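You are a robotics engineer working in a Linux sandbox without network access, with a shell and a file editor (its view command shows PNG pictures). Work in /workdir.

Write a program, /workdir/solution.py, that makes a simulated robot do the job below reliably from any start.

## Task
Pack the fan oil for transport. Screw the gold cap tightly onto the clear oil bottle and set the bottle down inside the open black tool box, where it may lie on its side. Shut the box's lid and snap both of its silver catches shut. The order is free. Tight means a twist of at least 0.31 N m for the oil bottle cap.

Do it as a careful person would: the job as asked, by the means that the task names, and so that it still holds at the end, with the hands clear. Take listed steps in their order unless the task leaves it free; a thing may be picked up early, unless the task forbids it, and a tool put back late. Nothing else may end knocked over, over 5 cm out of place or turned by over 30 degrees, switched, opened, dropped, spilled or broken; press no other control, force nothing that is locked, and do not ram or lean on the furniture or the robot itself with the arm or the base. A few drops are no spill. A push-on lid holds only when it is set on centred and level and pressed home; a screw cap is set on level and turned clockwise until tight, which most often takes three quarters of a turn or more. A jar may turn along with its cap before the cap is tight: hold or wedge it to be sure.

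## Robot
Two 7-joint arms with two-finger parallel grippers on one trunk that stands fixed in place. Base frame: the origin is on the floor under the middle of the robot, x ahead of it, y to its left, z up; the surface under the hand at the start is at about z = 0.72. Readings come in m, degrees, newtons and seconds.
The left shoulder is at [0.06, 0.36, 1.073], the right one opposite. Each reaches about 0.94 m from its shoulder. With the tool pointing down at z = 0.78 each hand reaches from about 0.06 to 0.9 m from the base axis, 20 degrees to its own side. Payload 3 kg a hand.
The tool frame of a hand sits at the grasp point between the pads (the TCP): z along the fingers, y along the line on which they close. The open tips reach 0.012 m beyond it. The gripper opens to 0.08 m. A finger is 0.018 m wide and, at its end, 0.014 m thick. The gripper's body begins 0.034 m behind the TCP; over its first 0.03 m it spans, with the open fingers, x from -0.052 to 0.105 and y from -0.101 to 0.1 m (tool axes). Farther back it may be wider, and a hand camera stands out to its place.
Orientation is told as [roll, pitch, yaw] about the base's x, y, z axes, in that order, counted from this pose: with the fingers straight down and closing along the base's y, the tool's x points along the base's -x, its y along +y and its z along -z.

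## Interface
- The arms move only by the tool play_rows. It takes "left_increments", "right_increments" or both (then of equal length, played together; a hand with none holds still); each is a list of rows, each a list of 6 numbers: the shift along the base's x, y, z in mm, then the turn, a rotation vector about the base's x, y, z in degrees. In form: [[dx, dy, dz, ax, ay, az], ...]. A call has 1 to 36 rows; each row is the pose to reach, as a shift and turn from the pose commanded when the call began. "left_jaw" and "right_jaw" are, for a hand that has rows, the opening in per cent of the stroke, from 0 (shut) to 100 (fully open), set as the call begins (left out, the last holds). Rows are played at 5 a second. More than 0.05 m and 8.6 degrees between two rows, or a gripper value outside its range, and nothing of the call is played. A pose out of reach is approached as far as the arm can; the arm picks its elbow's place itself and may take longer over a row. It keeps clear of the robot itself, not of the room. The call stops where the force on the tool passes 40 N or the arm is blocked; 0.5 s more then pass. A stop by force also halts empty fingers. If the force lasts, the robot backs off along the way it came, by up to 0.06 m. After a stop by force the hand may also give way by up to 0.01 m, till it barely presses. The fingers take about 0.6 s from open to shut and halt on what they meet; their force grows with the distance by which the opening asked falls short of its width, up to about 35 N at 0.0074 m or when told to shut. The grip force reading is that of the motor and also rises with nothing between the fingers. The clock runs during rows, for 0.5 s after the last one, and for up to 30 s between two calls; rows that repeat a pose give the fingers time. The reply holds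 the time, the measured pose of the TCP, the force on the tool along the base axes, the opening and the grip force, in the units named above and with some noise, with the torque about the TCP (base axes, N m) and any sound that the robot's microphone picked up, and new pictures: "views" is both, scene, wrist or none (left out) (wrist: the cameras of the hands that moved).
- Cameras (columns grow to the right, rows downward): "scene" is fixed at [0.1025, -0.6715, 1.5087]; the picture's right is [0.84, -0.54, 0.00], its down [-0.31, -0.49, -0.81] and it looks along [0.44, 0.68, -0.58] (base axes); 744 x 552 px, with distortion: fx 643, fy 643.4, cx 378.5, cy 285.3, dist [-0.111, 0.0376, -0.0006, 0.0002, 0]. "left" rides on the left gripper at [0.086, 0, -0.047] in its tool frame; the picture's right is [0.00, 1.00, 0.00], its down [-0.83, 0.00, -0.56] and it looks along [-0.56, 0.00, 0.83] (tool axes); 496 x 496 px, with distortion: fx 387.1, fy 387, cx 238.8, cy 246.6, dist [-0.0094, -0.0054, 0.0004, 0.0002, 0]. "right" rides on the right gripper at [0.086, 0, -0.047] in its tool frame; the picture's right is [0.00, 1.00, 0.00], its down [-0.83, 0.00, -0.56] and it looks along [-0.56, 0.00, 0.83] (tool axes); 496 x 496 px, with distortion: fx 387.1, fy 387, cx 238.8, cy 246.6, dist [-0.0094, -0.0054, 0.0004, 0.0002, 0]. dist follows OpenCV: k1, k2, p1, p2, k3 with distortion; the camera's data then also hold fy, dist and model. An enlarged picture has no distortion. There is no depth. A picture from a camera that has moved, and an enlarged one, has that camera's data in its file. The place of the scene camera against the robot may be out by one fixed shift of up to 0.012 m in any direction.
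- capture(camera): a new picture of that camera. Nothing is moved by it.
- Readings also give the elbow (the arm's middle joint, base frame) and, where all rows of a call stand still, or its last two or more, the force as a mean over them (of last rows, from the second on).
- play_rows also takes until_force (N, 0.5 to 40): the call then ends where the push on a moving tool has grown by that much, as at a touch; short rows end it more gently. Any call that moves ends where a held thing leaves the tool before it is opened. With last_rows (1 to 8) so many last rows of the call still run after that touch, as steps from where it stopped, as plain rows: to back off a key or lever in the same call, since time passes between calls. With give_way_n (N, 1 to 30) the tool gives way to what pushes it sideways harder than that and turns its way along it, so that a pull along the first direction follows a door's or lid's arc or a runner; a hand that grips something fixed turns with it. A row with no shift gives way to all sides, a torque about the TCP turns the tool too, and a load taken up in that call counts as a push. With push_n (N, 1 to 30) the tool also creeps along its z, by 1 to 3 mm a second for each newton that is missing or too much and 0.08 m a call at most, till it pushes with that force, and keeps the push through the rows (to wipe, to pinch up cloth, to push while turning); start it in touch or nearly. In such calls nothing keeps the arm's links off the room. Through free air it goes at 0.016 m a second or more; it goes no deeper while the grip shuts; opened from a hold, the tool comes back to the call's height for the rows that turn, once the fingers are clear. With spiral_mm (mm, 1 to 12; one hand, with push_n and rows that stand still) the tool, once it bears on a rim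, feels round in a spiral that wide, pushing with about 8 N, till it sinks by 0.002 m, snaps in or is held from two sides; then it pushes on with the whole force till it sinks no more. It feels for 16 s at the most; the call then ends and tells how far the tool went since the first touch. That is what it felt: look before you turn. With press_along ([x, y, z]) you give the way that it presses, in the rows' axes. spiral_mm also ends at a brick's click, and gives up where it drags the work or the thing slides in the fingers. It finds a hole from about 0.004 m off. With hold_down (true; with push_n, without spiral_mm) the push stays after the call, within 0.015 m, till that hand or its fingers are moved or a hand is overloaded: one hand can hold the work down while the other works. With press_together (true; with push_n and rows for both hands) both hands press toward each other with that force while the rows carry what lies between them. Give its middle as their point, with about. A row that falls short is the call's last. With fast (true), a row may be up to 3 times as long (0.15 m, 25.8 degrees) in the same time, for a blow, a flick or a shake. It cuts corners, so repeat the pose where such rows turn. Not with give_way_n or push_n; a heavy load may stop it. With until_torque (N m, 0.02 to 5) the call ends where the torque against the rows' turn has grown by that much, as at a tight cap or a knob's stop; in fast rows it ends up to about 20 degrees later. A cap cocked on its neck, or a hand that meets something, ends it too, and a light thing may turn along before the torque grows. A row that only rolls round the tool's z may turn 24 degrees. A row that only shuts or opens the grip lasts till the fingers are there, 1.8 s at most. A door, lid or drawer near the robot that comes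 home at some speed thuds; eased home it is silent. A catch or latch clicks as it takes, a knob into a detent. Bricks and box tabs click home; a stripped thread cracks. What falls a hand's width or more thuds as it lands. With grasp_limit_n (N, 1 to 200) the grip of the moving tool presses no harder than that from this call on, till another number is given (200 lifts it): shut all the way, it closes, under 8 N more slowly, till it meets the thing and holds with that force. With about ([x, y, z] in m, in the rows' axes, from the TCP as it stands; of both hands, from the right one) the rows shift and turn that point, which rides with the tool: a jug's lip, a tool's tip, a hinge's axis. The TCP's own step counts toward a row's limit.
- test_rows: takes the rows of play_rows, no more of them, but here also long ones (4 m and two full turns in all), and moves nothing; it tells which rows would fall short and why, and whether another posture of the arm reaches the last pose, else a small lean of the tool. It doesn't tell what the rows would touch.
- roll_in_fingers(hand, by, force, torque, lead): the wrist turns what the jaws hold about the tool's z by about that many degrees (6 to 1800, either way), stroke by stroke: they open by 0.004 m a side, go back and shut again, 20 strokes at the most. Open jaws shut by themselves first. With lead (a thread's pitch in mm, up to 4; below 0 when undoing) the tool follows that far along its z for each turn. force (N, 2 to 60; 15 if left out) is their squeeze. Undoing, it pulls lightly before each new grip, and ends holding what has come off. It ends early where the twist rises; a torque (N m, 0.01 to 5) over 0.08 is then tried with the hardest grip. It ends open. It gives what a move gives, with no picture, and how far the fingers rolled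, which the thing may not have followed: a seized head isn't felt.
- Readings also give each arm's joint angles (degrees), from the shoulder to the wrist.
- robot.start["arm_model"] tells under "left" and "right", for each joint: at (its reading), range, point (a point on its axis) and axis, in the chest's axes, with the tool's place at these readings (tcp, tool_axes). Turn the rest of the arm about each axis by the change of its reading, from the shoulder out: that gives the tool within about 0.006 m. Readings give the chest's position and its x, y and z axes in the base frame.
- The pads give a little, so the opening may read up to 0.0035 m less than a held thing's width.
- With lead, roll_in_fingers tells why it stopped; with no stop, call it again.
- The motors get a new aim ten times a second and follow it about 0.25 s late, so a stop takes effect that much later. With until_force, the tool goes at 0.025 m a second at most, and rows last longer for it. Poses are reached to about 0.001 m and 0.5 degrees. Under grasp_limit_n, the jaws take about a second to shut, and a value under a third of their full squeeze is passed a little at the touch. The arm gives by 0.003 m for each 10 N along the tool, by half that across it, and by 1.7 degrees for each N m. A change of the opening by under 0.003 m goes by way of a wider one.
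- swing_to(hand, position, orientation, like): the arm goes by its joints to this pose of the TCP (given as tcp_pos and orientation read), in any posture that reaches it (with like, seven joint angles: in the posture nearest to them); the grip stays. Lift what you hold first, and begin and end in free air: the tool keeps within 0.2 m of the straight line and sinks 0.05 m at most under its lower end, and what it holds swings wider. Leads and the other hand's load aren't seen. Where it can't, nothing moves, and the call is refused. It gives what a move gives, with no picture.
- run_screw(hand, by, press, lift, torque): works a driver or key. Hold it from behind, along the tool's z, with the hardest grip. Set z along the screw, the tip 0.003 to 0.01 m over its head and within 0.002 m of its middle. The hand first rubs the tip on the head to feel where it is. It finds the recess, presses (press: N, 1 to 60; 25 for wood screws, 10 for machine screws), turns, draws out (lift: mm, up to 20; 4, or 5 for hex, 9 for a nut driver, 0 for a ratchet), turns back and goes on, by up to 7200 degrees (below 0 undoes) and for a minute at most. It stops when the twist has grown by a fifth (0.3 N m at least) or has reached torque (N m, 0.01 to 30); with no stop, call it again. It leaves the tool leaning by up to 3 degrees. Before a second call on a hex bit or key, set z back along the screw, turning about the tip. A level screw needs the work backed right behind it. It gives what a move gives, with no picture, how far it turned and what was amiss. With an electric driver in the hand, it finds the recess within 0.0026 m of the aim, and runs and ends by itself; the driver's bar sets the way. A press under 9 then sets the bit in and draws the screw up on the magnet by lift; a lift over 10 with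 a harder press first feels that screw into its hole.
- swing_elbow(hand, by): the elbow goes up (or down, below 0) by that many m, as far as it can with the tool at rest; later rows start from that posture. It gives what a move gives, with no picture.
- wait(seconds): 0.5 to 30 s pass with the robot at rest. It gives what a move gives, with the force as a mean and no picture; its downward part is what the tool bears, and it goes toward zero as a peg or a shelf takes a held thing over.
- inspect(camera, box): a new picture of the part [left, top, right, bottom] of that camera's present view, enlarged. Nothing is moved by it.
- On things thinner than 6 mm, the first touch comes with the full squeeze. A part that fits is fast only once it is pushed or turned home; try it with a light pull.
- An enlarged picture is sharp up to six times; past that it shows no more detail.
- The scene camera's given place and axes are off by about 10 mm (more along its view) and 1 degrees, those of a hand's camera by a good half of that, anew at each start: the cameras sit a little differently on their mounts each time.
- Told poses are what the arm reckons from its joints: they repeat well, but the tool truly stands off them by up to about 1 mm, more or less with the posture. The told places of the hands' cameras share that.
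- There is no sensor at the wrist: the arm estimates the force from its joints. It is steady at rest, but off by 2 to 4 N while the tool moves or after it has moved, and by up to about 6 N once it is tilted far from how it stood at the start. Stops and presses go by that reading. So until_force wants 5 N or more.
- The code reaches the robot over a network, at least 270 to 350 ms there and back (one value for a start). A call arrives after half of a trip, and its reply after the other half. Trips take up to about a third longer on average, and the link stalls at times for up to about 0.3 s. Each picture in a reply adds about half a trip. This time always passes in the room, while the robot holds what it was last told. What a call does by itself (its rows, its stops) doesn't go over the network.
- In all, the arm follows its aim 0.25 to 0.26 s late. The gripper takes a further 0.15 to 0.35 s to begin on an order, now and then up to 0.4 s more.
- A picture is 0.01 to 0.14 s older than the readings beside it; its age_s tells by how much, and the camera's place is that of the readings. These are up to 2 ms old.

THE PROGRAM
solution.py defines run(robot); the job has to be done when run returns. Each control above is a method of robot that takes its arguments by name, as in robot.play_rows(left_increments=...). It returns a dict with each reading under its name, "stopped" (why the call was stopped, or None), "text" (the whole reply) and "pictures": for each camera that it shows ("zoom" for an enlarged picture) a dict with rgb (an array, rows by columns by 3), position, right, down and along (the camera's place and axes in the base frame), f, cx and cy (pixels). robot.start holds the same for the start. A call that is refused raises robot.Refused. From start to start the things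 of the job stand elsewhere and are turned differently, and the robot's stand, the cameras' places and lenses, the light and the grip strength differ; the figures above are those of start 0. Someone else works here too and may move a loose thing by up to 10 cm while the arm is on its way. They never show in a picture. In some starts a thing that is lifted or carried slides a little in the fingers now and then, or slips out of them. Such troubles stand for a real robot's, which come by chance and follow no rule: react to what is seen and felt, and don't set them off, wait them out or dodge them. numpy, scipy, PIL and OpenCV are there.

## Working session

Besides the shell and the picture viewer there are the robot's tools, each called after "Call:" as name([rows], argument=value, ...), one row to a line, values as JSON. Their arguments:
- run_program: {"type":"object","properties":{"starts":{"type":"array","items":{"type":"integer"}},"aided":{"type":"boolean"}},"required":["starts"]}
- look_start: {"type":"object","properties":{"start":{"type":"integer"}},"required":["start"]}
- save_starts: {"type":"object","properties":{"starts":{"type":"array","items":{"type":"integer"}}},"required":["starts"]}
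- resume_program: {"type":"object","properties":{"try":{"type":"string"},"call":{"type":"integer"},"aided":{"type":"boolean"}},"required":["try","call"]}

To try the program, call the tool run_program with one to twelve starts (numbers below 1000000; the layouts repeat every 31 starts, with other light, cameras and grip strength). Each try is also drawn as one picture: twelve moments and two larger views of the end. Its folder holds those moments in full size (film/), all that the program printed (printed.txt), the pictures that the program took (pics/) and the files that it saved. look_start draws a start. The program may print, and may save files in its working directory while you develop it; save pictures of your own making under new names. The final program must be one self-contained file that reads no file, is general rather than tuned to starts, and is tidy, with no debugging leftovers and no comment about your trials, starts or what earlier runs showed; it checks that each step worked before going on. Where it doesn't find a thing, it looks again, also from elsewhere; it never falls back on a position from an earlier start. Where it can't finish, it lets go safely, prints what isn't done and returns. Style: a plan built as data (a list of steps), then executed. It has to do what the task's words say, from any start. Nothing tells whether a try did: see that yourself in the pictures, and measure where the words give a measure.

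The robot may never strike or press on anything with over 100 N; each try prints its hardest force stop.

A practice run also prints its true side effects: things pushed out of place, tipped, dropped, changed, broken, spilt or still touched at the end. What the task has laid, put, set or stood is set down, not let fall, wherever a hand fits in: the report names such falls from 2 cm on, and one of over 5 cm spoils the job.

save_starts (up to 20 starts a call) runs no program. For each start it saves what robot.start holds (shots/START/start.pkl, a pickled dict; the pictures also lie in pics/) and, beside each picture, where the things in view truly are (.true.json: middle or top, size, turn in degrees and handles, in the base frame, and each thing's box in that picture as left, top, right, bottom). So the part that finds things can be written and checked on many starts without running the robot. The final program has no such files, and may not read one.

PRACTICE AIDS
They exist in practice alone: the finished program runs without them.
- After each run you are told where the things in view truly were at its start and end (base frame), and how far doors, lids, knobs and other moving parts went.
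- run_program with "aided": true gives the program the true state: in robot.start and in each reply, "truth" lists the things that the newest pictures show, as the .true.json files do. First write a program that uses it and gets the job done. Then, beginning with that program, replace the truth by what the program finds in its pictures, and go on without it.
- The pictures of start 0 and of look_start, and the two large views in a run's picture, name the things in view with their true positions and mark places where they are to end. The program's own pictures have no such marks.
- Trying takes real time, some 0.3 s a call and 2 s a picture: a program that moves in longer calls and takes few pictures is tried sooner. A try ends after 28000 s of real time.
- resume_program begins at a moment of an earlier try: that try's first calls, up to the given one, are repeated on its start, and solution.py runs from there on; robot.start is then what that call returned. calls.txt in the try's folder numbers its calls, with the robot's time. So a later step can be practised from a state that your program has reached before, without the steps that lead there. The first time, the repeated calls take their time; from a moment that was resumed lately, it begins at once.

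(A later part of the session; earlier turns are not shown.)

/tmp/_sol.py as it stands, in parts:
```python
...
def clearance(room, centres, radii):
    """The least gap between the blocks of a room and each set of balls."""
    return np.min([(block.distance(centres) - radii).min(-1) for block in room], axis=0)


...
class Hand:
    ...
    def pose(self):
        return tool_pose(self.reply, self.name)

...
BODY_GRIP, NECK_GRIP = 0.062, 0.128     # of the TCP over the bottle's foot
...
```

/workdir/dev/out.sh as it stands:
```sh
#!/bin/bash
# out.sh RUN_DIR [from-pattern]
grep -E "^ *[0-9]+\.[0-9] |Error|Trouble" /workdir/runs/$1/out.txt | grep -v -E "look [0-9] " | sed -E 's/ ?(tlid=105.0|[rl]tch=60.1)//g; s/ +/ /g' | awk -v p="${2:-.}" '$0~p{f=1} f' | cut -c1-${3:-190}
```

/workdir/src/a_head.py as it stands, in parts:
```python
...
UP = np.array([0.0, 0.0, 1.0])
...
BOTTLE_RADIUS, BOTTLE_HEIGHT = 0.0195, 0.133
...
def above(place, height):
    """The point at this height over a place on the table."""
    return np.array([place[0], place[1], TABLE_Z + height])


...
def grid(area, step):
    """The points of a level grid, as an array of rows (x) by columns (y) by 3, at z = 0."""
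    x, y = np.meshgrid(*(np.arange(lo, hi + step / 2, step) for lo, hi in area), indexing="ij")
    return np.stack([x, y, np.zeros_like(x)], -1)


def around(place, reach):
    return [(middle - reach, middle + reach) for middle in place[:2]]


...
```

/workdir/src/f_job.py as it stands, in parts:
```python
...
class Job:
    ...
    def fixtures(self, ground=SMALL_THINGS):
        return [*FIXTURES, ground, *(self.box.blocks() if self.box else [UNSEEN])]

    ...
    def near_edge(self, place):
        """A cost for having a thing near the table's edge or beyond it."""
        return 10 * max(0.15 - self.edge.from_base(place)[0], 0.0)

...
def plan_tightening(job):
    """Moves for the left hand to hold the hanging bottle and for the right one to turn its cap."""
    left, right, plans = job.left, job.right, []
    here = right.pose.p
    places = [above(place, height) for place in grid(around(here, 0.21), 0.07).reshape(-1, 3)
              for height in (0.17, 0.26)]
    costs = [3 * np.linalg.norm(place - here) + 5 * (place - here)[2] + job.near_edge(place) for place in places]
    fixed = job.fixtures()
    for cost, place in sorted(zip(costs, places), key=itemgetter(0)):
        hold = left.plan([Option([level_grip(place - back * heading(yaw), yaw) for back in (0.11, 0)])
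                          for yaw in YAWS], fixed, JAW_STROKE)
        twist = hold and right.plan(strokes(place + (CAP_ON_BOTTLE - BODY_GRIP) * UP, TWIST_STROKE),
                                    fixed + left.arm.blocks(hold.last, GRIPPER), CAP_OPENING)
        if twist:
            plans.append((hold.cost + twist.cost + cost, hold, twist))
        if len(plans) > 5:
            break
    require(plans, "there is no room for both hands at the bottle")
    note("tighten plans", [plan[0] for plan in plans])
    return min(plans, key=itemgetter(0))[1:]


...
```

```bash
cd /workdir; cat src/c_arms.py src/d_hand.py src/e_ways.py
```

```text
# ---------------------------------------------------------------- where the arms fit

ORIGIN = Pose(np.zeros(3), np.eye(3))
TABLE = Block(ORIGIN, (0.25, -2, 0), (2, 2, TABLE_Z))
SMALL_THINGS = Block(ORIGIN, (0.25, -2, 0), (2, 2, TABLE_Z + 0.04))
FIXTURES = [Block(ORIGIN, (-2, -2, 0), (2, -0.8, 3)),                       # beyond the work space
            Block(ORIGIN, (-0.1, -0.42, 0), (0.14, 0.42, 0.74), 0.02),      # the trunk
            Block(ORIGIN, (0.06, 0.36, 0.7), (0.06, 0.36, 1.05), 0.11),     # the shoulders
            Block(ORIGIN, (0.06, -0.36, 0.7), (0.06, -0.36, 1.05), 0.11)]
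GRIPPER = [Block(ORIGIN, (-0.012, -0.094, -0.064), (0.012, 0.094, -0.042), 0.008),
           Block(ORIGIN, (-0.01, -0.08, -0.082), (0.01, 0.08, -0.082), 0.022),
           Block(ORIGIN, (-0.046, -0.016, -0.09), (-0.03, 0.016, -0.044), 0.006),
           Block(ORIGIN, (0.076, -0.012, -0.068), (0.104, 0.012, -0.045), 0.011),   # the camera
           Block(ORIGIN, (0.04, 0, -0.085), (0.085, 0, -0.085), 0.022),
           Block(ORIGIN, (0, -0.06, -0.135), (0, 0.06, -0.135), 0.03),
           Block(ORIGIN, (0, 0, -0.245), (0, 0, -0.125), 0.047)]
SWING = np.array([35, 35, 35, 35, 60, 60, 150])     # the most that each joint turns in one swing


def fingers(opening):
    blocks = []
    for (low, high, thick), side in itertools.product(((-0.01, 0.01, 0.012), (-0.032, -0.02, 0.022)), (-1, 1)):
        inner, outer = sorted((side * (opening / 2 + 0.002), side * (opening / 2 + thick)))
        blocks.append(Block(ORIGIN, (-0.007, inner, low), (0.007, outer, high), 0.002))
    return blocks


def carried(blocks, tool):
    """Blocks of the tool's frame, in the base frame."""
    return [block._replace(frame=tool @ block.frame) for block in blocks]


def clearance(room, centres, radii):
    """The least gap between the blocks of a room and each set of balls."""
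    return np.min([(block.distance(centres) - radii).min(-1) for block in room], axis=0)


def tool_clearance(room, tools, parts, enough=0.04):
    """For each pose of the tool, the least gap between these parts of it and the room, up to enough."""
    balls = np.vstack([part.balls() for part in parts])
    centres, radii = balls[:, :3], balls[:, 3]
    middle = (centres.min(0) + centres.max(0)) / 2
    reach = (np.linalg.norm(centres - middle, axis=1) + radii).max()
    middles, gap = tools.p + tools.R @ middle, np.full(len(tools.p), enough)
    for block in room:
        near = block.distance(middles) - reach < gap
        if near.any():
            placed = tools.p[near, None] + centres @ tools.R[near].swapaxes(1, 2)
            gap[near] = np.minimum(gap[near], clearance([block], placed, radii))
    return gap


class Option(NamedTuple):
    """One of several ways of the tool, all with as many poses, that would serve."""
    way: list
    cost: float = 0.0


class Move(NamedTuple):
    """A chosen way, with the arm's postures at its beginning and its end, and the room that it fits."""
    way: list
    cost: float
    first: np.ndarray
    last: np.ndarray
    room: list


class Arm:
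    """One arm's kinematics. Postures are rows of seven joint angles, and tools are rows of poses."""

    def __init__(self, start, hand):
        model = start["arm_model"][hand]
        chest = Pose(np.array(start["chest position"]), np.array(start["chest axes"]).T)
        self.rest = np.array(model["at"])
        self.points = chest.to_base(model["point"])
        self.axes = unit(np.array(model["axis"]) @ chest.R.T)
        self.tool = chest @ Pose(np.array(model["tcp"]), np.array(model["tool_axes"]).T)
        self.sense = np.sign(self.axes[0][2])   # the two arms count their rolls opposite ways
        self.low, self.high = np.array(model["range"]).T + [[5], [-5]]
        self.low[3], self.high[5] = 34, 140     # neither a straight elbow nor a folded wrist

    def forward(self, postures):
        """The tools, and each joint's points and axes."""
        R, shift, points, axes = np.tile(np.eye(3), (len(postures), 1, 1)), 0.0, [], []
        for point, axis, angle in zip(self.points, self.axes, np.radians(postures - self.rest).T):
            points.append(R @ point + shift)
            axes.append(R @ axis)
            R = R @ Rotation.from_rotvec(angle[:, None] * axis).as_matrix()
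            shift = points[-1] - R @ point
        return Pose(R @ self.tool.p + shift, R @ self.tool.R), np.array(points), np.array(axes)

    def solve(self, goals, postures, rounds):
        """The postures that the least joint motion leads to, and which of them reach their goals."""
        for _ in range(rounds):
            tools, points, axes = self.forward(postures)
            miss = np.c_[goals.p - tools.p, 0.3 * np.radians(turn_between(tools.R, goals.R))]
            slope = np.concatenate([np.cross(axes, tools.p - points), 0.3 * axes], -1).swapaxes(0, 1)
            pull = np.linalg.solve(slope.swapaxes(1, 2) @ slope + 1e-4 * np.eye(6), miss[..., None])
            change = np.degrees(slope @ pull)[..., 0]
            change /= np.maximum(np.abs(change).max(1, keepdims=True) / 20, 1)
            postures = np.clip(postures + change, self.low, self.high)
        return postures, np.linalg.norm(miss, axis=1) < 0.001

    def seeds(self, place):
        """Postures from which to look for those that reach a place."""
        toward = self.sense * bearing(place - self.points[0])
        return [[toward - 0.8 * swivel, 15, swivel, 110, forearm, 70, wrist]
                for swivel, forearm, wrist in itertools.product((0, -45, 45), (0, -80, 80), (-135, 45))]

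    def links(self, postures):
        """The arm from its elbow to its wrist as capsules: two ends and a radius."""
        _, points, axes = self.forward(postures)
        elbow, wrist, to_elbow = points[3], points[4], -self.sense * axes[4]
        return [(points[2], (points[0] + 3 * points[2]) / 4, 0.065),
                (elbow - 0.05 * axes[3], elbow + 0.05 * axes[3], 0.07),
                (wrist, wrist + 0.36 * to_elbow, 0.062),
                (wrist + 0.08 * axes[5], wrist + 0.04 * axes[5] + 0.2 * to_elbow, 0.052),
                (wrist, points[6] - 0.107 * self.sense * axes[6], 0.052)]

    def link_clearance(self, room, postures):
        links = self.links(postures)
        centres = np.concatenate([np.linspace(a, b, 6, axis=1) for a, b, _ in links], axis=1)
        return clearance(room, centres, np.repeat([radius for _, _, radius in links], 6))

    def blocks(self, posture, parts):
        """The arm and the parts on its tool, for the other arm to keep clear of."""
        tools, _, _ = self.forward(posture[None])
        return ([capsule(a[0], b[0], radius) for a, b, radius in self.links(posture[None])]
                + carried(parts, tools.rows(0)))

    def best_move(self, options, now, room, opening, onward=False, moving=None):
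        """The option that the arm follows with most room and ease, or None.

        Onward ways begin in the present posture. Moving holds further blocks for each pose.
        """
        if not options:
            return None
        stages = []
        for index in range(len(options[0].way)):
            legs = [(option.way[max(index - 1, 0)], option.way[index]) for option in options]
            before, after = (Pose(*map(np.array, zip(*poses))) for poses in zip(*legs))
            blocks = room + moving[index] if moving else room
            stages += [(tools, blocks) for tools in between(before, after, 0.045, 12)]

        cost = np.array([option.cost for option in options], float)
        for parts, needed, liked in ((GRIPPER, 0.005, 0.03), (fingers(opening), 0.002, 0.012)):
            gap = np.min([tool_clearance(blocks, tools, parts) for tools, blocks in stages], axis=0)
            cost += np.where(gap < needed, np.inf, ramp(gap, liked, 0) ** 2)

        best, ranked = None, np.argsort(cost, kind="stable")[:np.isfinite(cost).sum()]
        for batch in np.split(ranked, range(48, len(ranked), 48)):
            if not len(batch) or best and best.cost < cost[batch[0]] + 0.1:
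                break
            seeds = np.array([[now] if onward else self.seeds(options[index].way[0].p) for index in batch])
            for index, first, last, strain in self.follow(stages, np.repeat(batch, seeds.shape[1]), np.vstack(seeds)):
                total = cost[index] + strain + abs(first[2]) / 500 + np.abs(first - now).sum() / 2000
                if not best or total < best.cost:
                    best = Move(options[index].way, total, first, last, room)
        return best

    def follow(self, stages, chosen, seeds):
        """Of the chosen ways, those that the arm gets through, with its first and last posture and its strain."""
        first, _ = self.solve(stages[0][0].rows(chosen), seeds, 20)
        last, strain = first, np.zeros(len(chosen))
        for tools, blocks in stages:
            last, reached = self.solve(tools.rows(chosen), last, 3)
            gap = self.link_clearance(blocks, last)
            margin = np.minimum(last - self.low, self.high - last).min(1)
            strain = np.maximum(strain, ramp(gap, 0.08, 0) ** 2 + ramp(margin, 25, 0) ** 2)
            good = reached & (gap > 0.015)
            chosen, first, last, strain = chosen[good], first[good], last[good], strain[good]
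            if not len(chosen):
                break
        return zip(chosen, first, last, strain)

    def route(self, start, goal, home, room, parts):
        """The shortest chain of postures from start to goal that the joints can swing through, or None."""
        def gaps(postures):
            tools, _, _ = self.forward(postures)
            return tools, np.minimum(tool_clearance(room, tools, parts), self.link_clearance(room, postures))

        def clear(a, b, wanted):
            tools, gap = gaps(np.linspace(stops[a], stops[b], int(np.abs(stops[b] - stops[a]).max() / 2) + 2))
            from_ends = np.linalg.norm(tools.p[:, None] - ends.p, axis=-1)
            near_ends = np.minimum(end_gaps - 0.003, 0.6 * end_gaps) + 3 * wanted * from_ends
            return (gap > np.minimum(near_ends.min(1), wanted)).all()

        stops = [start, goal, home]
        ends, end_gaps = gaps(np.array(stops[:2]))
        for end in (0, 1):
            tool = ends.rows(end)
            backs = (0, -0.1 * tool.R[:, 2], 0.15 * unit((self.points[0] - tool.p) * [1, 1, 0]))
            shifts = np.array([rise * UP + back for rise in (0, 0.06, 0.16, 0.3) for back in backs][1:])
            stops += list(self.solve(ends.rows([end] * len(shifts)).shifted(shifts),
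                                     np.tile(stops[end], (len(shifts), 1)), 20)[0])
        effort = 1 + np.abs((np.array(stops)[:, None] - stops) / SWING).max(-1)

        for wanted in (0.03, 0.012):
            queue, reached = [(0.0, 0.0, (0,))], set()
            while queue:
                _, spent, order = heapq.heappop(queue)
                last = order[-1]
                if last in reached or len(order) > 1 and not clear(order[-2], last, wanted):
                    continue
                if last == 1:
                    return [stops[index] for index in order]
                reached.add(last)
                for index, more in enumerate(effort[last]):
                    to_goal = 0 if index == 1 else effort[index, 1]
                    heapq.heappush(queue, (spent + more + to_goal, spent + more, (*order, index)))
        return None


# ---------------------------------------------------------------- moving a hand

class Trouble(Exception):
    """A step's check failed."""


def require(condition, otherwise):
    if not condition:
        raise Trouble(otherwise)


class Hand:
    """One arm with its gripper and camera."""

    def __init__(self, robot, name):
        self.robot, self.name, self.reply = robot, name, robot.start
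        self.arm = Arm(robot.start, name)
        self.side = np.sign(self.arm.points[0][1])
        self.mount = np.zeros(6)
        self.load = None        # the cap, or the bottle held by its cap, as a block in the tool's frame
        self.taken_at = None    # the tool's pose where it took the load
        self.variety = 0.0      # grows with each trouble, so that other ways get their turn
        self.chance = np.random.default_rng(0)
        parked = Pose(np.array([0.42, 0.42 * self.side, 1.25]), pointing_down(0))
        self.home = self.plan([Option([parked])], FIXTURES).first

    @property
    def pose(self):
        return tool_pose(self.reply, self.name)

    @property
    def posture(self):
        return np.array(self.reply[f"{self.name}_joint angles"])

    @property
    def width(self):
        return self.reply[f"{self.name}_width"]

    @property
    def parts(self):
        return GRIPPER + fingers(self.width) + ([self.load] if self.load else [])

    def holds(self, radius):
        return -0.004 < self.width - 2 * radius < 0.002

    def look(self):
        picture = self.robot.capture(camera=self.name)["pictures"][self.name]
        return View(picture, self.pose, self.width, self.mount)

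    def plan(self, options, room, opening=None, **more):
        options = [Option(way, cost + self.variety * self.chance.random()) for way, cost in options]
        return self.arm.best_move(options, self.posture, room, self.width if opening is None else opening, **more)

    def take_in(self, reply):
        """Keeps a call's readings. Tells whether the call ran without a stop."""
        self.reply = reply
        if self.load and (not self.holds(CAP_RADIUS) or "left the tool" in str(reply["stopped"])):
            self.load = None
            raise Trouble(f"the {self.name} hand lost what it held")
        return not reply["stopped"]

    def play(self, way, step=0.02, angle=7.0, **settings):
        """Moves the tool through the poses. Tells whether it went all the way without a stop."""
        poses = through([self.pose, *way], step, angle)
        while poses:
            start, part, poses = self.pose, poses[:36], poses[36:]
            rows = [np.r_[1000 * (pose.p - start.p), turn_between(start.R, pose.R)].tolist() for pose in part]
            if not self.take_in(self.robot.play_rows(**{f"{self.name}_increments": rows}, **settings)):
                return False
        return True

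    def go(self, *way, **settings):
        """Moves the tool through free air."""
        arrived = self.play(way, **settings) and np.linalg.norm(self.pose.p - way[-1].p) < 0.005
        require(arrived, f"the {self.name} hand fell short ({self.reply['stopped'] or 'out of reach'})")

    def settle(self, pose, within=0.0003):
        """Moves the tool to a pose as exactly as it will go."""
        for _ in range(4):
            self.go(pose)
            if level_distance(self.pose.p, pose.p) < within:
                break

    def touch(self, pose):
        """Moves the tool gently toward a pose. Tells whether something stopped it.

        The force reading can jump in free air, so a stop counts only if a second push gets no farther.
        """
        for _ in range(6):
            before = self.pose.p
            if self.play([pose], step=0.004, until_force=6):
                return False
            if np.linalg.norm(self.pose.p - before) < 0.002:
                break
        return True

    def grip(self, opening):
        if opening:
            self.load = None
        self.play([self.pose] * 2, **{f"{self.name}_jaw": 100 * opening / JAW_STROKE})

    def let_go(self):
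        self.grip(min(self.width + SLACK, JAW_STROKE))

    def release(self, clear, ease=0.0005):
        """Takes the push off what the fingers hold, opens them and goes clear."""
        self.play([self.pose.shifted(ease * UP)])
        self.let_go()
        self.go(clear)

    def travel(self, posture, room):
        """Swings the arm to a posture, round what is in the room."""
        route = self.arm.route(self.posture, posture, self.home, room, self.parts)
        require(route, f"the {self.name} arm has no clear way")
        for before, after in zip(route, route[1:]):
            swings = int(np.ceil(np.max(np.abs(after - before) / SWING)))
            for like in np.linspace(before, after, swings + 1)[1:]:
                tool = self.arm.forward(like[None])[0].rows(0)
                with warnings.catch_warnings():
                    warnings.simplefilter("ignore")     # a level tool has more than one set of angles
                    angles = Rotation.from_matrix(tool.R @ FINGERS_DOWN).as_euler("xyz", degrees=True)
                reply = self.robot.swing_to(hand=self.name, position=tool.p.tolist(),
                                            orientation=angles.tolist(), like=like.tolist())
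                require(self.take_in(reply), f"the {self.name} arm was stopped on its way")


# ---------------------------------------------------------------- ways of the tool

YAWS = range(-180, 180, 15)
CAP_GRIP = 0.0055           # of the TCP over the cap's middle
SLACK = 0.024               # the fingers open this much wider than what they take
CAP_OPENING = 2 * CAP_RADIUS + SLACK
BODY_GRIP, NECK_GRIP = 0.062, 0.128     # of the TCP over the bottle's foot
LOW_GRIP = 0.0195           # of the TCP over the table, on a thing that lies there
TWIST_STROKE = 108


def bottle_block(bottle, height=BOTTLE_HEIGHT):
    r = 0.012
    side = (BOTTLE_RADIUS - r) * 0.85
    return Block(bottle, (-side, -side, r), (side, side, height - r), r)


def cap_block(cap):
    return Block(cap, (0, 0, 0), (0, 0, 0), CAP_RADIUS + 0.002)


def turning_along(places, before, after, turns):
    """A way through the places on which the tool turns evenly between two sets of axes, and whole turns more."""
    places = np.vstack([np.linspace(a, b, 3, endpoint=False) for a, b in zip(places, places[1:])] + [places[-1]])
    gone = np.r_[0, np.cumsum(np.linalg.norm(np.diff(places, axis=0), axis=1) + 0.001)]
    twist = turn_between(before, after)
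    return [Pose(place, turn(UP, 360 * turns * part) @ turn(twist, np.linalg.norm(twist) * part) @ before)
            for place, part in zip(places, gone / gone[-1])]


def strokes(place, size, rise=0.0):
    """Clockwise turns of the upright tool at a place, which it comes down to and leaves by rise."""
    return [Option([Pose(place + height * UP, pointing_down(yaw - part * size))
                    for height, part in ((rise, 0), (0, 0), (0, 0.5), (0, 1), (rise, 1))], 60 / size)
            for yaw in YAWS]


def shifting_ways(grips, spots, turns=(0,)):
    """Ways that take a thing just over the table until its grip is at one of the first (place, cost) spots."""
    options = []
    for grip, (spot, cost), turned in itertools.product(grips, spots[:4], turns):
        end = Pose(np.array([*spot[:2], grip.p[2] + 0.006]), turn(UP, turned) @ grip.R)
        options.append(Option([grip.shifted(0.06 * UP), grip, grip.shifted(0.006 * UP), end, end.shifted(0.05 * UP)],
                              cost))
    return options


def raising_ways(foot, yaw, length, angle, spots):
    """Ways that take the cap, which is a length from a foot toward yaw, and turn that line up by an angle.

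    The foot goes just over the table to one of the (place, cost) spots. The last pose is clear of the cap.
    """
    grips = [(0, lean) for lean in (20, 32, 40, 46)] + [(180, lean) for lean in (0, -10, -20)]
    options = []
    for (facing, lean), swing, (spot, cost) in itertools.product(grips, range(-150, 151, 50), spots):
        grip = Pose(length * heading(yaw) + (TABLE_Z + LOW_GRIP - foot[2]) * UP, pointing_down(yaw + facing, lean))
        way = [Pose(foot + part * (spot - foot) + (0.008 + 0.02 * part * (1 - part)) * UP,
                    turn(UP, swing * part ** 2) @ turn(heading(yaw - 90), angle * part)) @ grip
               for part in np.linspace(0, 1, 7)]
        grip, clear = grip.shifted(foot), way[-1].shifted(-0.06 * way[-1].R[:, 2])
        options.append(Option([grip.shifted(0.07 * UP), grip, *way, clear], cost + abs(swing) / 300))
    return options


def level_grip(place, yaw):
    """The level tool that points toward yaw with its camera underneath."""
    return Pose(place, pointing_down(yaw, -90))


def lid_grip(place, inward, tilt, side, angle):
    """The tool in the lid's frame with open fingers over and under its edge; a tilt dips the tips.

    The upper finger reaches past the lid's round corner to pull it up. Once the lid falls by itself,
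    its thin rim has to bear on the middle of the lower pad: behind the pad it would hook on.
    """
    ahead, dip = heading(inward), np.sin(np.radians(tilt))
    R = turn(np.cross(UP, ahead), tilt) @ np.c_[np.cross(side * UP, ahead), side * UP, ahead]
    slack = 0.009 + 0.035 * max(-dip, 0)
    depth = max(0.008 * ramp(angle, 70, 90) - 0.044 * dip, slack * dip)
    return Pose(np.array([*place, 0]) + R @ [0, side * (JAW_STROKE / 2 - slack), depth], R)


def lid_ways(box, angles):
    """Ways that take the lid's edge between open fingers through these angles and draw out."""
    front, end = -2 * BOX_HALF_WIDTH - 0.001, BOX_HALF_LENGTH
    edges = [((x, front), 90) for x in (-0.165, -0.05, 0.05, 0.165)]
    edges += [((sign * end, y), 90 + 90 * sign) for sign in (-1, 1) for y in (-0.18, -0.145, -0.11)]
    frames = [replace(box, lid=angle).lid_frame for angle in angles]
    options = []
    for (place, inward), swing, first, last, side in itertools.product(
            edges, (-30, -15, 0, 15, 30), (-26, -14, 0, 14), (2, 14), (-1, 1)):
        tilts = np.interp(angles, (angles[-1], 70, angles[0]), (last, 2, first))
        way = [frame @ lid_grip(place, inward + swing, tilt, side, angle)
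               for frame, angle, tilt in zip(frames, angles, tilts)]
        outside = [pose.shifted(-0.05 * pose.R[:, 2]) for pose in (way[0], way[-1])]
        options.append(Option([outside[0], *way, outside[1]], abs(swing) / 150 + abs(first) / 100 - last / 200))
    return options


def catch_ways(frame, depth):
    """Ways that sweep a catch's lip up to the box with the side of the shut fingers."""
    sweep = [(0.063, 0.06), (0.061, -0.01), (0.05, -0.012), (0.045, 0.006), (0.04, 0.018), (0.034, 0.028),
             (0.028, 0.036), (0.022, 0.042), (depth, 0.045), (0.045, 0.06)]
    options = []
    for lean, rock, roll, twist, aside in itertools.product(
            (0, 8, 16, 25), (0, 18), (-60, -40, -20, 0, 20, 40, 60), (-14, 0, 14), (-0.012, 0, 0.012)):
        way = []
        for out, up in sweep:
            R = turn([0, 1, 0], roll) @ pointing_down(twist - 90, rock * ramp(out, 0.02, 0.06) - lean)
            way.append(frame @ Pose(np.array([aside, out, up]) + R @ [FINGER_HALF_WIDTH, 0, -0.003], R))
        awkward = abs(lean - 8) / 40 + rock / 60 + abs(roll) / 120 + abs(twist) / 40 + abs(aside) / 0.04
        options.append(Option(way, awkward))
    return options
```

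```bash
cd /workdir/dev; ./out.sh 032_start3127 "STEP pick up the cap" 200 | head -30; echo; ./out.sh 032_start3122 "STEP pick up the cap" 200 | head -24
```

```text
 54.6 STEP pick up the cap
 59.5 look 12 call 39 l [0.5699 0.219 0.8016] 0.0488 bottle[0.505, -0.017, 0.786]y31.0t0 le cap[0.57, 0.22, 0.732]y-90.0t0 rtch=60.2 ltch=60.2
 59.5 spot cap [0.5693 0.2202] 0.9876 1
 64.6 look 13 call 41 l [0.5702 0.2201 0.8026] 0.0488 bottle[0.505, -0.017, 0.786]y31.0t0 le cap[0.57, 0.22, 0.732]y-90.0t0 rtch=60.2 ltch=60.2
 64.6 spot cap [0.569 0.2196] 1 0.9683
 64.6 bias [-0.0004 0.0001] [0.569 0.22 0.732]
 76.3 take [-0. 0.0001 0.0008] 0.0241
 76.3 STEP set the cap on the bottle
 76.3 carry 9 [1.755,0.9,[-16. 2. 16. -0. -9. 1. 6.]]
 81.9 ! 50 row 21 (left hand): the held thing left the tool; the commanded thud, thud, thud
 81.9 TROUBLE the left hand lost what it held 
 81.9 STEP free the hands
 91.6 STEP find the things
 91.6 look 14 call 57 l [0.4194 0.4198 1.2502] 0.0241 bottle[0.505, -0.017, 0.786]y31.0t0 rtch=60.2 ltch=60.2
 95.3 look 15 call 59 l [0.5604 0.5001 1.2401] 0.0241 bottle[0.505, -0.017, 0.786]y31.0t0 rtch=60.2 ltch=60.2
 97.8 ! posture off 60 6.5 [ 1. 10. -4. 77. -3. 106. -61.] [-4.4,10.1,2.9,77.5,-4.3,106,-60.3]
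 99.9 look 16 call 62 l [0.6206 0.2701 1.2404] 0.0241 bottle[0.505, -0.017, 0.786]y31.0t0 rtch=60.2 ltch=60.2
 104.2 look 17 call 65 l [0.5598 0.0694 1.2405] 0.0241 bottle[0.505, -0.017, 0.786]y31.0t0 rtch=60.2 ltch=60.2
 108.5 look 18 call 68 l [0.4295 0.2706 1.2403] 0.0241 bottle[0.505, -0.017, 0.786]y31.0t0 rtch=60.2 ltch=60.2
 110.7 look 19 call 70 r [ 0.4202 -0.42 1.2501] 0.0799 bottle[0.505, -0.017, 0.786]y31.0t0 rtch=60.2 ltch=60.2
 114.6 look 20 call 72 r [ 0.5601 -0.5598 1.2401] 0.0799 bottle[0.505, -0.017, 0.786]y31.0t0 rtch=60.2 ltch=60.2
 117.2 ! posture off 73 5.537 [ -4. 10. -3. 78. -5. 105. -67.] [-9.3,9.9,2.2,78.5,-5.5,104.6,-66.2]
 119.2 look 21 call 75 r [ 0.6198 -0.3303 1.24 ] 0.0799 bottle[0.505, -0.017, 0.786]y31.0t0 rtch=60.2 ltch=60.2
 123.6 look 22 call 78 r [ 0.56 -0.1296 1.2395] 0.0799 bottle[0.505, -0.017, 0.786]y31.0t0 rtch=60.2 ltch=60.2
 126.9 look 23 call 80 r [ 0.4299 -0.3301 1.24 ] 0.0799 bottle[0.505, -0.017, 0.786]y31.0t0 rtch=60.2 ltch=60.2
 128.7 box Box(0.6146,-0.3609,355.2,105.0) [0.2101,0.6669]
 128.7 edge [ 0.428 -0.3 0.72 ] 0 0.6238
 128.7 found [0.302 0.2926 0.868 ] 0.1381
 128.7 TROUBLE the cap isn't seen 
 128.7 STEP free the hands

 61.8 STEP pick up the cap
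 67.0 look 12 call 39 l [0.7205 0.3198 0.8012] 0.049 bottle[0.608, 0.041, 0.786]y-41.0t0 le cap[0.72, 0.32, 0.732]y-90.0t0 
 67.0 spot cap [0.7189 0.3205] 1 1
 72.2 look 13 call 41 l [0.7204 0.3198 0.8024] 0.049 bottle[0.608, 0.041, 0.786]y-41.0t0 le cap[0.72, 0.32, 0.732]y-90.0t0 
 72.2 spot cap [0.7199 0.3194] 1 1
 72.2 bias [-0.0004 0.0007] [0.7191 0.3197 0.732 ]
 86.4 take [-0.0003 -0. -0.0003] 0.024
 86.4 STEP set the cap on the bottle
 86.4 carry 9 [2.323,0.9,[-17. 1. 18. -0. -12. 1. 8.]]
 92.0 ! 51 row 20 (left hand): the held thing left the tool; the commanded thud
 92.0 TROUBLE the left hand lost what it held 
 92.0 STEP free the hands
 102.2 STEP find the things
 102.2 look 14 call 58 l [0.4197 0.4204 1.2504] 0.024 bottle[0.608, 0.041, 0.786]y-41.0t0 
 106.1 look 15 call 60 l [0.5595 0.5 1.2402] 0.024 bottle[0.608, 0.041, 0.786]y-41.0t0 
 108.7 ! posture off 61 6.555 [ 1. 10. -4. 77. -3. 106. -61.] [-4.6,10,3,77.5,-4.3,106.1,-60.4]
 110.7 look 16 call 63 l [0.6198 0.2708 1.2396] 0.024 bottle[0.608, 0.041, 0.786]y-41.0t0 
 115.2 look 17 call 66 l [0.5595 0.0704 1.24 ] 0.024 bottle[0.608, 0.041, 0.786]y-41.0t0 
 120.3 look 18 call 69 l [0.4302 0.2704 1.2402] 0.024 bottle[0.608, 0.041, 0.786]y-41.0t0 
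 122.5 look 19 call 71 r [ 0.4196 -0.4197 1.2498] 0.08 bottle[0.608, 0.041, 0.786]y-41.0t0 
 126.4 look 20 call 73 r [ 0.5596 -0.5599 1.2396] 0.08 bottle[0.608, 0.041, 0.786]y-41.0t0 
 129.2 ! posture off 74 5.387 [ -4. 10. -4. 78. -5. 105. -67.] [-8.9,10.1,1.8,78.3,-5.4,105,-66.2]
 131.4 look 21 call 76 r [ 0.6201 -0.33 1.2404] 0.08 bottle[0.608, 0.041, 0.786]y-41.0t0 
 135.8 look 22 call 79 r [ 0.5601 -0.1296 1.2403] 0.08 bottle[0.608, 0.041, 0.786]y-41.0t0 
```

```bash
cd /workdir/runs; ls 032_start3127; sed -n 44,53p 032_start3127/calls.txt | cut -c1-300; echo; sed -n 46,54p 032_start3122/calls.txt | cut -c1-300; cat ../dev/wrap.py; grep -l "left the tool" */out.txt
```

```text
calls.txt
film
film.png
looks.pkl
out.txt
pics
printed.txt
solution.py
44 69.2 s play_rows
45 71.6 s play_rows
46 72.6 s play_rows
47 73.6 s play_rows
48 74.6 s play_rows
49 76.3 s play_rows
50 81.9 s play_rows
51 82.9 s play_rows
52 84.5 s play_rows
53 86.7 s play_rows

46 81.2 s play_rows
47 82.2 s play_rows
48 83.3 s play_rows
49 84.3 s play_rows
50 86.4 s play_rows
51 92.0 s play_rows
52 93.1 s play_rows
53 94.7 s play_rows
54 97.2 s play_rows


# ---- development recorder (not part of the final program)
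import pickle as _pickle, sys as _sys, time as _time, traceback as _tb
np.set_printoptions(precision=4, suppress=True, linewidth=200)
_log, _state = [], {"step": "", "t": 0.0}


def _fmt(x):
    if isinstance(x, (float, np.floating)): return f"{x:.4g}"
    if isinstance(x, ToolBox): return f"Box({x.x:.4f},{x.y:.4f},{x.yaw:.1f},{x.lid})"
    if isinstance(x, (list, tuple)): return "[" + ",".join(map(_fmt, x)) + "]"
    return str(x)


def note(*a):
    if len(a) == 1 and str(a[0]) == "": return
    if str(a[0]) == "STEP": _state["step"] = a[1]
    print(f"{_state['t']:6.1f}", *map(_fmt, a), file=_state["out"], flush=True)


def truth(reply):
    return " ".join(f"{t['name'][-6:]}{t['centre']}y{t.get('yaw')}t{t.get('tilt')}" for t in reply.get("truth") or [] if t["name"].startswith("oil bottle")) + \
           " ".join(f" {t['name'][:1]}{t['name'][-3:]}={t['now']}" for t in reply.get("truth") or [] if "tool box" in t["name"] and "now" in t)


def yaws(robot):
    if not robot.start.get("truth"): return ""
    T = {t["name"]: t for t in robot.capture(camera="right").get("truth") or []}
    try: return (T["oil bottle cap"]["yaw"] - T["oil bottle"]["yaw"]) % 360
    except Exception: return "?"


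class _Recorder:
    def __init__(self, robot):
        self._robot, self.start, self.Refused, self.last, self.n = robot, robot.start, robot.Refused, None, 0

    def __getattr__(self, name):
        def call(**k):
            self.n += 1
            r = self.last = getattr(self._robot, name)(**k)
            _state["t"] = r.get("time", _state["t"])
            if r.get("stopped") or r.get("heard"): note("  !", self.n, str(r.get("stopped"))[11:75], r.get("heard") or "")
            if name == "swing_to":
                d = np.abs(np.array(r[k["hand"] + "_joint angles"]) - k["like"]).max()
                if d > 5: note("  ! posture off", self.n, d, np.round(k["like"]), r[k["hand"] + "_joint angles"])
            if "out of reach" in r.get("text", ""): note("  ! reach", self.n, k.get("hand", ""))
            return r
        return call


_look, _run = Hand.look, run


def _logged_look(self):
    view = _look(self)
    picture = dict(view.picture, rgb=cv2.imencode(".png", view.rgb)[1])
    _log.append(dict(step=_state["step"], t=_state["t"], hand=self.name, picture=picture, tool=tuple(view.tool), width=view.width,
                     mount=self.mount.copy(), truth=self.robot.last.get("truth"), call=self.robot.n))
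    note("  look", len(_log) - 1, "call", self.robot.n, self.name[0], view.tool.p, view.width, truth(self.robot.last))
    return view


Hand.look = _logged_look


def run(robot):
    _state["out"] = open("out.txt", "w")
    try:
        _run(_Recorder(robot))
    except Exception as e:
        _tb.print_exc(file=_state["out"]); print("FAILED in", _state["step"], repr(e))
    note("END cpu", _time.process_time())
    _pickle.dump(_log, open("looks.pkl", "wb"))
016_start1/out.txt
016_start6/out.txt
018_start1022/out.txt
026_start1574/out.txt
031_start1579/out.txt
032_start3122/out.txt
032_start3127/out.txt
```

```bash
cd /workdir/dev; ./out.sh 032_start3122 "STEP pick up the bottle" 220 | grep -v -E "look [0-9]+ call [0-9]+ [lr] .*1\.2[0-9]* *\]" | head -70
```

```text
 262.0 STEP pick up the bottle
 276.8 look 33 call 146 r [0.6071 0.0408 0.9149] 0.08 bottle[0.606, 0.04, 0.786]y-78.0t0 le cap[0.606, 0.04, 0.845]y114.0t0 
 276.8 spot cap [0.6073 0.0409] 0.9493 0.9231
 282.0 look 34 call 148 r [0.6075 0.0412 0.9152] 0.08 bottle[0.606, 0.04, 0.786]y-78.0t0 le cap[0.606, 0.04, 0.845]y114.0t0 
 282.0 spot cap [0.6055 0.04 ] 1 0.875
 282.0 bias [-0.0011 0.0001] [0.6066 0.04 0.845 ]
 297.9 take [ 0.0005 -0.0006 0.0001] 0.024
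 297.9 STEP tighten the cap
 297.9 tighten plans [2.858,2.587,2.836,2.648,2.809,2.827]
 297.9 carry 9 [1.983,0.995,[-11. 1. 18. -0. -14. 1. 6.]]
 307.8 TROUBLE the right hand fell short (out of reach) 
 307.8 STEP free the hands
 309.9 carry 9 [1.842,0.995,[-2. 0. 2. -0. -2. 0. 1.]]
 316.1 TROUBLE the right hand fell short (out of reach) 
 316.1 STEP free the hands
 318.2 carry 15 [1.409,0.9051,[-1. 0. 1. -0. -1. 0. 0.]]
 322.4 carried [-1. 0. 1. -0. -1. 0. 0.]
 322.4 look 35 call 165 r [0.6075 0.0392 0.9047] 0.024 bottle[0.607, 0.04, 0.846]y-78.0t1 le cap[0.607, 0.04, 0.904]y114.0t1 rtch=60.2 ltch=60.2
 327.2 ! 166 row 17 (right hand): the force on the tool changed by as much as 
 328.6 ! 167 row 3 (right hand): the force on the tool changed by as much as 
 328.6 down [0.0002 0.0003 0.0003]
 335.0 ! posture off 171 6.523 [ 9. -0. 5. 111. -4. 70. -37.] [15.2,-0.5,-1.1,111,-3.8,69.8,-36.7]
 337.2 STEP find the things
 342.2 ! posture off 176 6.259 [ 10. 3. -0. 87. 10. 100. 5.] [3.9,3,6.2,87.2,10,100,5.2]
 358.1 ! posture off 187 5.793 [ 5. 1. -1. 90. 9. 100. -1.] [-0.9,0.9,4.8,90.1,9,99.8,-1.3]
 369.2 box Box(0.7315,-0.2376,254.7,105.0) [0.4349,0.6658]
 369.2 edge [ 0.572 -0.3 0.72 ] 0 0.5951
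 369.2 found [0.6057 0.0358 0.84 ] 0.893
 369.2 STEP see that the bottle stands
 369.2 STEP bring the bottle near the right hand
 369.2 STEP pick up the bottle
 386.1 look 44 call 198 r [0.6054 0.036 0.9152] 0.048 bottle[0.605, 0.041, 0.786]y-79.0t0 le cap[0.605, 0.041, 0.845]y114.0t0 rtch=60.2 ltch=60.2
 386.1 spot cap [0.6039 0.0407] 0.9997 0.9062
 391.2 look 45 call 200 r [0.6058 0.0362 0.915 ] 0.048 bottle[0.605, 0.041, 0.786]y-79.0t0 le cap[0.605, 0.041, 0.845]y114.0t0 rtch=60.2 ltch=60.2
 391.2 spot cap [0.6055 0.0413] 0.8762 0.8281
 391.2 bias [-0.0009 -0.0003] [0.6049 0.0406 0.845 ]
 402.6 take [0.0001 0.0002 0. ] 0.0237
 402.6 STEP tighten the cap
 402.6 tighten plans [2.87,2.418,2.643,2.776,2.946,2.728]
 402.6 carry 9 [1.952,0.995,[-12. 1. 18. -0. -15. 1. 6.]]
 412.3 TROUBLE the right hand fell short (out of reach) 
 412.3 STEP free the hands
 414.4 carry 9 [1.772,0.995,[ 2. -0. -2. 0. 2. -0. -1.]]
 421.8 TROUBLE the right hand fell short (out of reach) 
 421.8 STEP free the hands
 423.9 carry 15 [1.843,0.905,[-0. -0. 0. 0. -0. -0. 0.]]
 428.1 carried [-1. -0. 1. 0. -0. -0. 0.]
 428.1 look 46 call 214 r [0.6045 0.041 0.9053] 0.0237 bottle[0.605, 0.042, 0.847]y-78.0t1 le cap[0.605, 0.041, 0.905]y115.0t1 rtch=60.3 ltch=60.3
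 433.0 ! 215 row 18 (right hand): the force on the tool changed by as much as 
 434.5 ! 216 row 3 (right hand): the force on the tool changed by as much as 
 434.5 down [0. 0.001 0.0001]
 442.9 STEP find the things
 454.4 ! posture off 228 10.91 [ 42. 3. -2. 90. 0. 87. 100.] [31.9,3.1,8.5,89.8,-0.5,87.1,100.2]
 474.9 ! posture off 241 7.418 [32. -4. 3. 98. 0. 86. 95.] [25,-3.8,9.8,98.2,0.5,85.7,94.6]
 482.4 box Box(0.7318,-0.2379,254.5,105.0) [0.3986,0.6639]
 482.4 edge [ 0.572 -0.3 0.72 ] 0 0.5389
 482.4 found [0.6074 0.0389 0.838 ] 0.9273
 482.4 STEP see that the bottle stands
 482.4 STEP bring the bottle near the right hand
 482.4 STEP pick up the bottle
 496.5 look 57 call 250 r [0.6075 0.04 0.915 ] 0.0477 bottle[0.607, 0.042, 0.786]y-77.0t0 le cap[0.607, 0.042, 0.845]y115.0t0 rtch=60.3 ltch=60.3
 496.5 spot cap [0.6079 0.0414] 1 1
 501.8 look 58 call 252 r [0.6077 0.0384 0.9151] 0.0477 bottle[0.607, 0.042, 0.786]y-77.0t0 le cap[0.607, 0.042, 0.845]y115.0t0 rtch=60.3 ltch=60.3
 501.8 spot cap [0.6065 0.0424] 0.9716 1
 501.8 bias [-0.0009 -0.0001] [0.607 0.0416 0.845 ]
 514.3 take [-0.0004 0.0001 0.0003] 0.0237
 514.3 STEP tighten the cap
 514.3 tighten plans [3.118,2.933,2.593,2.714,2.719,3.025]
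 514.3 carry 15 [1.444,0.953,[ 1. 0. -2. -0. 1. 0. -1.]]
 522.8 carried [ 1. -0. -1. 0. 1. -0. -0.]
```

```bash
cd /workdir; sed -n 152,165p runs/032_start3122/calls.txt; cp solution.py /tmp/sol_keep.py; cat > solution.py <<'EOF'
def run(robot):
    print(robot.start["text"])
EOF
```

```text
152 290.6 s play_rows
153 291.6 s play_rows
154 293.5 s play_rows
155 294.5 s play_rows
156 295.6 s play_rows
157 297.9 s play_rows
158 307.8 s play_rows
159 308.8 s play_rows
160 309.9 s play_rows
161 316.1 s play_rows
162 317.1 s play_rows
163 318.2 s play_rows
164 322.4 s play_rows
165 322.8 s capture
```

Call:
resume_program(try="032_start3122", call=158, aided=true)

```text
start 3122: the program ran to its end; ended at 308 s after 0 calls; force stops 0; side effects: oil bottle/cap is still touched; picture: runs/033_start3122/film.png
truly, at the start (base frame, m): oil bottle middle [0.608, 0.041, 0.786], turned -41.0 degrees; tool box top [0.729, -0.237, 0.724], turned -105.0 degrees; tool box lid middle [0.897, -0.284, 0.938], turned to 105.0 degrees (shut 0.0, open 105.0); right tool box catch middle [0.576, -0.311, 0.828], turned to 60.1 degrees (shut 0.0, open 100.0); left tool box catch middle [0.635, -0.095, 0.828], turned to 60.1 degrees (shut 0.0, open 100.0)
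truly, at the end (base frame, m): oil bottle middle [0.746, -0.03, 0.909], turned -20.0 degrees; tool box top [0.729, -0.237, 0.724], turned -106.0 degrees; tool box lid middle [0.897, -0.284, 0.938], turned to 105.0 degrees (shut 0.0, open 105.0); right tool box catch middle [0.576, -0.311, 0.828], turned to 60.2 degrees (shut 0.0, open 100.0); left tool box catch middle [0.635, -0.095, 0.828], turned to 60.2 degrees (shut 0.0, open 100.0); oil bottle cap middle [0.746, -0.029, 0.968], turned 174.0 degrees; masking tape middle [0.758, -0.131, 0.736], turned 74.0 degrees; tool box middle [0.728, -0.237, 0.781], turned -106.0 degrees; steel parts dish middle [0.93, 0.17, 0.733], turned -90.0 degrees; tape measure middle [0.761, -0.329, 0.757], turned 74.0 degrees; spanner middle [0.712, -0.315, 0.728], turned 74.0 degrees; right table drawer middle [0.762, -0.148, 0.611], slid to 0.0 (shut 0.0, open 0.3); pliers middle [0.672, -0.303, 0.732], turned 74.0 degrees; spinner nut middle [0.95, 0.27, 0.733], turned -90.0 degrees
truly, parts that move: tool box lid turns from 0 (shut) to 105 (open) degrees: 105 at the start, 105 to 105 on the way, 105 at the end; right tool box catch turns from 0 (shut) to 100 (open) degrees: 60.1 at the start, 60.1 to 60.2 on the way, 60.2 at the end; left tool box catch turns from 0 (shut) to 100 (open) degrees: 60.1 at the start, 60.1 to 60.2 on the way, 60.2 at the end; left table drawer slides from 0 (shut) to 300 (open) mm: 0 at the start, 0 to 0 on the way, 0 at the end; rim ring clip turns from 0 (shut) to 80 (open) degrees: 80 at the start, 80 to 80 on the way, 80 at the end; right table drawer slides from 0 (shut) to 300 (open) mm: 0 at the start, 0 to 0 on the way, 0 at the end
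time: 307.8
left_tcp_pos: [0.4193, 0.4204, 1.2504]
left_orientation: [-0.1, -0.2, -0.3]
left_ft_force: [0.4, -1.0, 0.9]
left_ft_torque: [0.26, 0.05, 0.15]
left_width: 0.048
left_grasp_force: 0.2
left_joint angles: [-9.1, -34.1, -0.3, 125.1, -0.1, 88.9, -9.7]
left_elbow: [-0.048, 0.343, 1.381]
right_tcp_pos: [0.7471, -0.0294, 0.9679]
right_orientation: [0.1, 0.1, 164.5]
right_ft_force: [-1.9, -1.3, 23.7]
right_ft_torque: [0.04, 0.41, -0.06]
right_width: 0.024
right_grasp_force: 35.4
right_joint angles: [14.7, 48.0, 18.0, 63.3, -14.2, 70.7, -132.8]
right_elbow: [0.3309, -0.2621, 1.226]
right joints allow a turn about the tool's z of: [270.0, -80.0]
chest position: [-0.0006, 0.0, 1.0731]
chest axes: [[1.0, 0.0, 0.0007], [0.0, 1.0, 0.0], [-0.0007, 0.0, 1.0]]
```

```bash
cd /workdir/dev; cat ed.py; python3 - <<'EOF'
import re
p='/workdir/src/f_job.py'
s=open(p).read()
old='''    here = right.pose.p
    places = [above(place, height) for place in grid(around(here, 0.21), 0.07).reshape(-1, 3)
              for height in (0.17, 0.26)]
    costs = [3 * np.linalg.norm(place - here) + 5 * (place - here)[2] + job.near_edge(place) for place in places]
    fixed = job.fixtures()
'''
new='''    here, fixed = right.pose.p, job.fixtures()
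    places = np.array([above(place, height) for place in grid(around(here, 0.21), 0.07).reshape(-1, 3)
                       for height in (0.17, 0.26)])
    places = places[clearance(fixed, np.linspace(places, places - BODY_GRIP * UP, 4, axis=1), BOTTLE_RADIUS) > 0.025]
    costs = [3 * np.linalg.norm(place - here) + 5 * (place - here)[2] + job.near_edge(place) for place in places]
'''
assert old in s
open(p,'w').write(s.replace(old,new))
EOF
cd ..; ./build.sh; cat build.sh; cat dev/fake.py | head -80
```

```text
def sub(p,a,b,n=1):
    p='/workdir/src/'+p; s=open(p).read(); assert a in s,(p,a); open(p,'w').write(s.replace(a,b,n))
def cut(p,a,b,new):
    p='/workdir/src/'+p; s=open(p).read(); i=s.index(a); j=s.index(b,i) if b else len(s); open(p,'w').write(s[:i]+new+s[j:])
1900 solution.py
#!/bin/bash
# dev build: ./build.sh [hookfile]; final build: ./build.sh final
cd /workdir
if [ "$1" = final ]; then cat src/[a-z]_*.py | grep -v '^ *note(' > solution.py; else cat src/[a-z]_*.py dev/wrap.py $1 > solution.py; fi
python3 -c "import ast;ast.parse(open('solution.py').read())" && wc -l solution.py; python3 -m pyflakes solution.py 2>/dev/null
"""Kinematic stand-in: checks planning and control flow only (vision replaced by the truth)."""
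import os; os.environ['OMP_NUM_THREADS']=os.environ['OPENBLAS_NUM_THREADS']='1'
import glob,sys,types,pickle,time,io,contextlib,traceback
import numpy as np
from layouts import L
from dataclasses import replace
from scipy.spatial.transform import Rotation as Rot
import warnings; warnings.simplefilter('ignore')
S=types.ModuleType('_sol'); sys.modules['_sol']=S
src=''.join(open(f).read() for f in sorted(glob.glob('/workdir/src/[a-z]_*.py'))); fn=f'/tmp/_fake{os.getpid()}.py'; open(fn,'w').write(src)
exec(compile(src,fn,'exec'),S.__dict__)
np.set_printoptions(precision=3,suppress=True,linewidth=200)
class Fake:
    class Refused(Exception): pass
    def __init__(s,n):
        s.start=pickle.load(open(f'/workdir/shots/{n}/start.pkl','rb')); T=L[n]; b=T['tool box']; c=b.get('top',b.get('centre'))
        s.box=S.ToolBox(c[0],c[1],b['yaw']); s.bottle=S.along(S.above(T['oil bottle']['centre'],0),S.UP)
        s.cap=S.along(S.above(pickle.load(open('caps.pkl','rb'))[n],0.012),S.UP); s.on=False
        s.edge=S.Pose(S.above((s.cap.p[0]-0.142,0),0),np.eye(3)); s.near=1
        s.arm={h:S.Arm(s.start,h) for h in S.HANDS}
        for h,a in s.arm.items(): a.low,a.high=np.array(s.start['arm_model'][h]['range'],float).T
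        s.q={h:np.array(s.start[h+'_joint angles']) for h in S.HANDS}; s.w={h:0.08 for h in S.HANDS}; s.held=None; s.n=0; s.hi=0; s.swung=0
        s.clutter=S.Block(S.Pose(s.cap.p,np.eye(3)),(0.155,-0.21,-1),(0.6,0.23,1))
    def free(s,pts): return np.min([S.level_distance(pts,s.bottle.p)-0.03,s.clutter.distance(pts),s.box.body_block().distance(pts),pts[...,0]*0+0.1],0)
    def tool(s,h): return s.arm[h].forward(s.q[h][None])[0].rows(0)
    def reply(s,**k):
        r=dict(stopped=None,text='',time=0); s.n+=1
        for h in S.HANDS:
            t=s.tool(h); r.update({h+'_tcp_pos':t.p,h+'_orientation':Rot.from_matrix(t.R@S.FINGERS_DOWN).as_euler('xyz',degrees=True),h+'_width':s.w[h],h+'_joint angles':s.q[h],h+'_ft_force':[0,0,0],h+'_ft_torque':[0,0,0.2*s.n*(h=='right')]})
        r.update(k); return r
    def follow(s):
        if s.held:
            s.cap=s.tool(s.held[0])@s.held[1]
            if s.on: s.bottle=s.cap.shifted(-0.125*s.cap.R[:,2]); s.hi=max(s.hi,s.bottle.p[2]-0.72)
    def swing_to(s,hand,position,orientation,like):
        s.q[hand]=np.array(like); s.follow(); s.swung+=bool(s.held and s.held[0]==hand); return s.reply()
    def wait(s,seconds): return s.reply()
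    def play_rows(s,until_force=None,**k):
        h='left' if 'left_increments' in k else 'right'; t=s.tool(h)
        if h+'_jaw' in k:
            s.w[h]=k[h+'_jaw']*0.0008
            if s.w[h]==0:
                if np.linalg.norm(t.p-s.cap.p)<0.014: s.w[h]=0.024; s.held=h,S.Pose(t.from_base(s.cap.p),t.R.T@s.cap.R)
                elif S.bottle_block(s.bottle).distance(t.p)<0: s.w[h]=0.038 if s.on else 0.02
            elif s.held and s.held[0]==h:
                s.held=None
                if s.cap.p[2]>0.83: s.on=True; s.cap=s.bottle.shifted(0.125*S.UP)
                elif not s.on:
                    z=s.cap.R[:,2]; s.cap=S.along(S.above(s.cap.p,0.012),z*([0,0,1] if abs(z[2])>0.7 else [1,1,0]))
        for row in k[h+'_increments']:
            g=S.Pose(t.p+np.array(row[:3])/1000-0.0015*S.UP*('push_n' in k),Rot.from_rotvec(row[3:],degrees=True).as_matrix()@t.R); z=s.cap.p[2]
            s.q[h]=s.arm[h].solve(S.Pose(g.p[None],g.R[None]),s.q[h][None],5)[0][0]; s.follow()
            if s.w[h]==0.02:
                s.bottle=S.along(S.above(g.p,0),S.UP)
                if until_force: return s.reply(stopped='force')
            if until_force and s.held and row[2]<0:
                low=(0.845+0.004*s.box.holds(s.cap.p) if s.cap.R[2,2]>0.7 else 0.7395) if s.on else 0.8475 if np.linalg.norm((s.cap.p-s.bottle.p)[:2])<0.01 else 0.732
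                if s.cap.p[2]<low:
                    g=g.shifted((low-s.cap.p[2])*S.UP); s.q[h]=s.arm[h].solve(S.Pose(g.p[None],g.R[None]),s.q[h][None],5)[0][0]; s.follow()
                    return s.reply(stopped='force')
        if s.w[h]>0.07 and not s.held and s.box.lid_blocks()[0].distance(t.p)<0.01: s.box=replace(s.box,lid=0)
        return s.reply(heard='click' if s.w[h]==0 else None)
def trial(n,setup=None,verbose=False):
    R=Fake(n); notes=[]
    if setup: setup(R)
    S.note=lambda *a:notes.append(a)
    S.Hand.look=lambda self:types.SimpleNamespace(tool=self.pose,remounted=lambda m:None)
    S.calibrate=lambda v:np.ones(6)*1e-9
    S.find_box=lambda v:(R.box,1); S.refind_box=lambda v,b:(R.box,1)
    S.find_cap=lambda v,b:(R.cap.p,1); S.find_bottle=lambda v,b,*a:(R.bottle.p*[1,1,0],float(R.bottle.R[2,2]>0.9))
    S.spot_cap=lambda v,b,m:np.r_[R.cap.p[:2],m[2]]; S.spot_ring=lambda v,b,m:S.above(R.bottle.p,0.11)
    S.find_table_edge=lambda v,b:(R.edge,1); S.spot_slide=lambda *a:0.0; S._tb=traceback
    S.spot_loose_cap=lambda v,b,m,lying=0:R.cap; S.spot_lying_bottle=lambda v,b,m:R.bottle
    def free(views,box,pts,step):
        if step<0.0045: return 0.04-np.min([np.linalg.norm((box.frame.from_base(pts)-[x,y,0])[...,:2],axis=-1) for x,y in((0,-0.06),(-0.02,0.05))],0)
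        return R.free(pts)
    S.free_room=free
    if 'patch' in globals(): patch(R)
    out=io.StringIO(); t=time.time()
    with contextlib.redirect_stdout(out):
```

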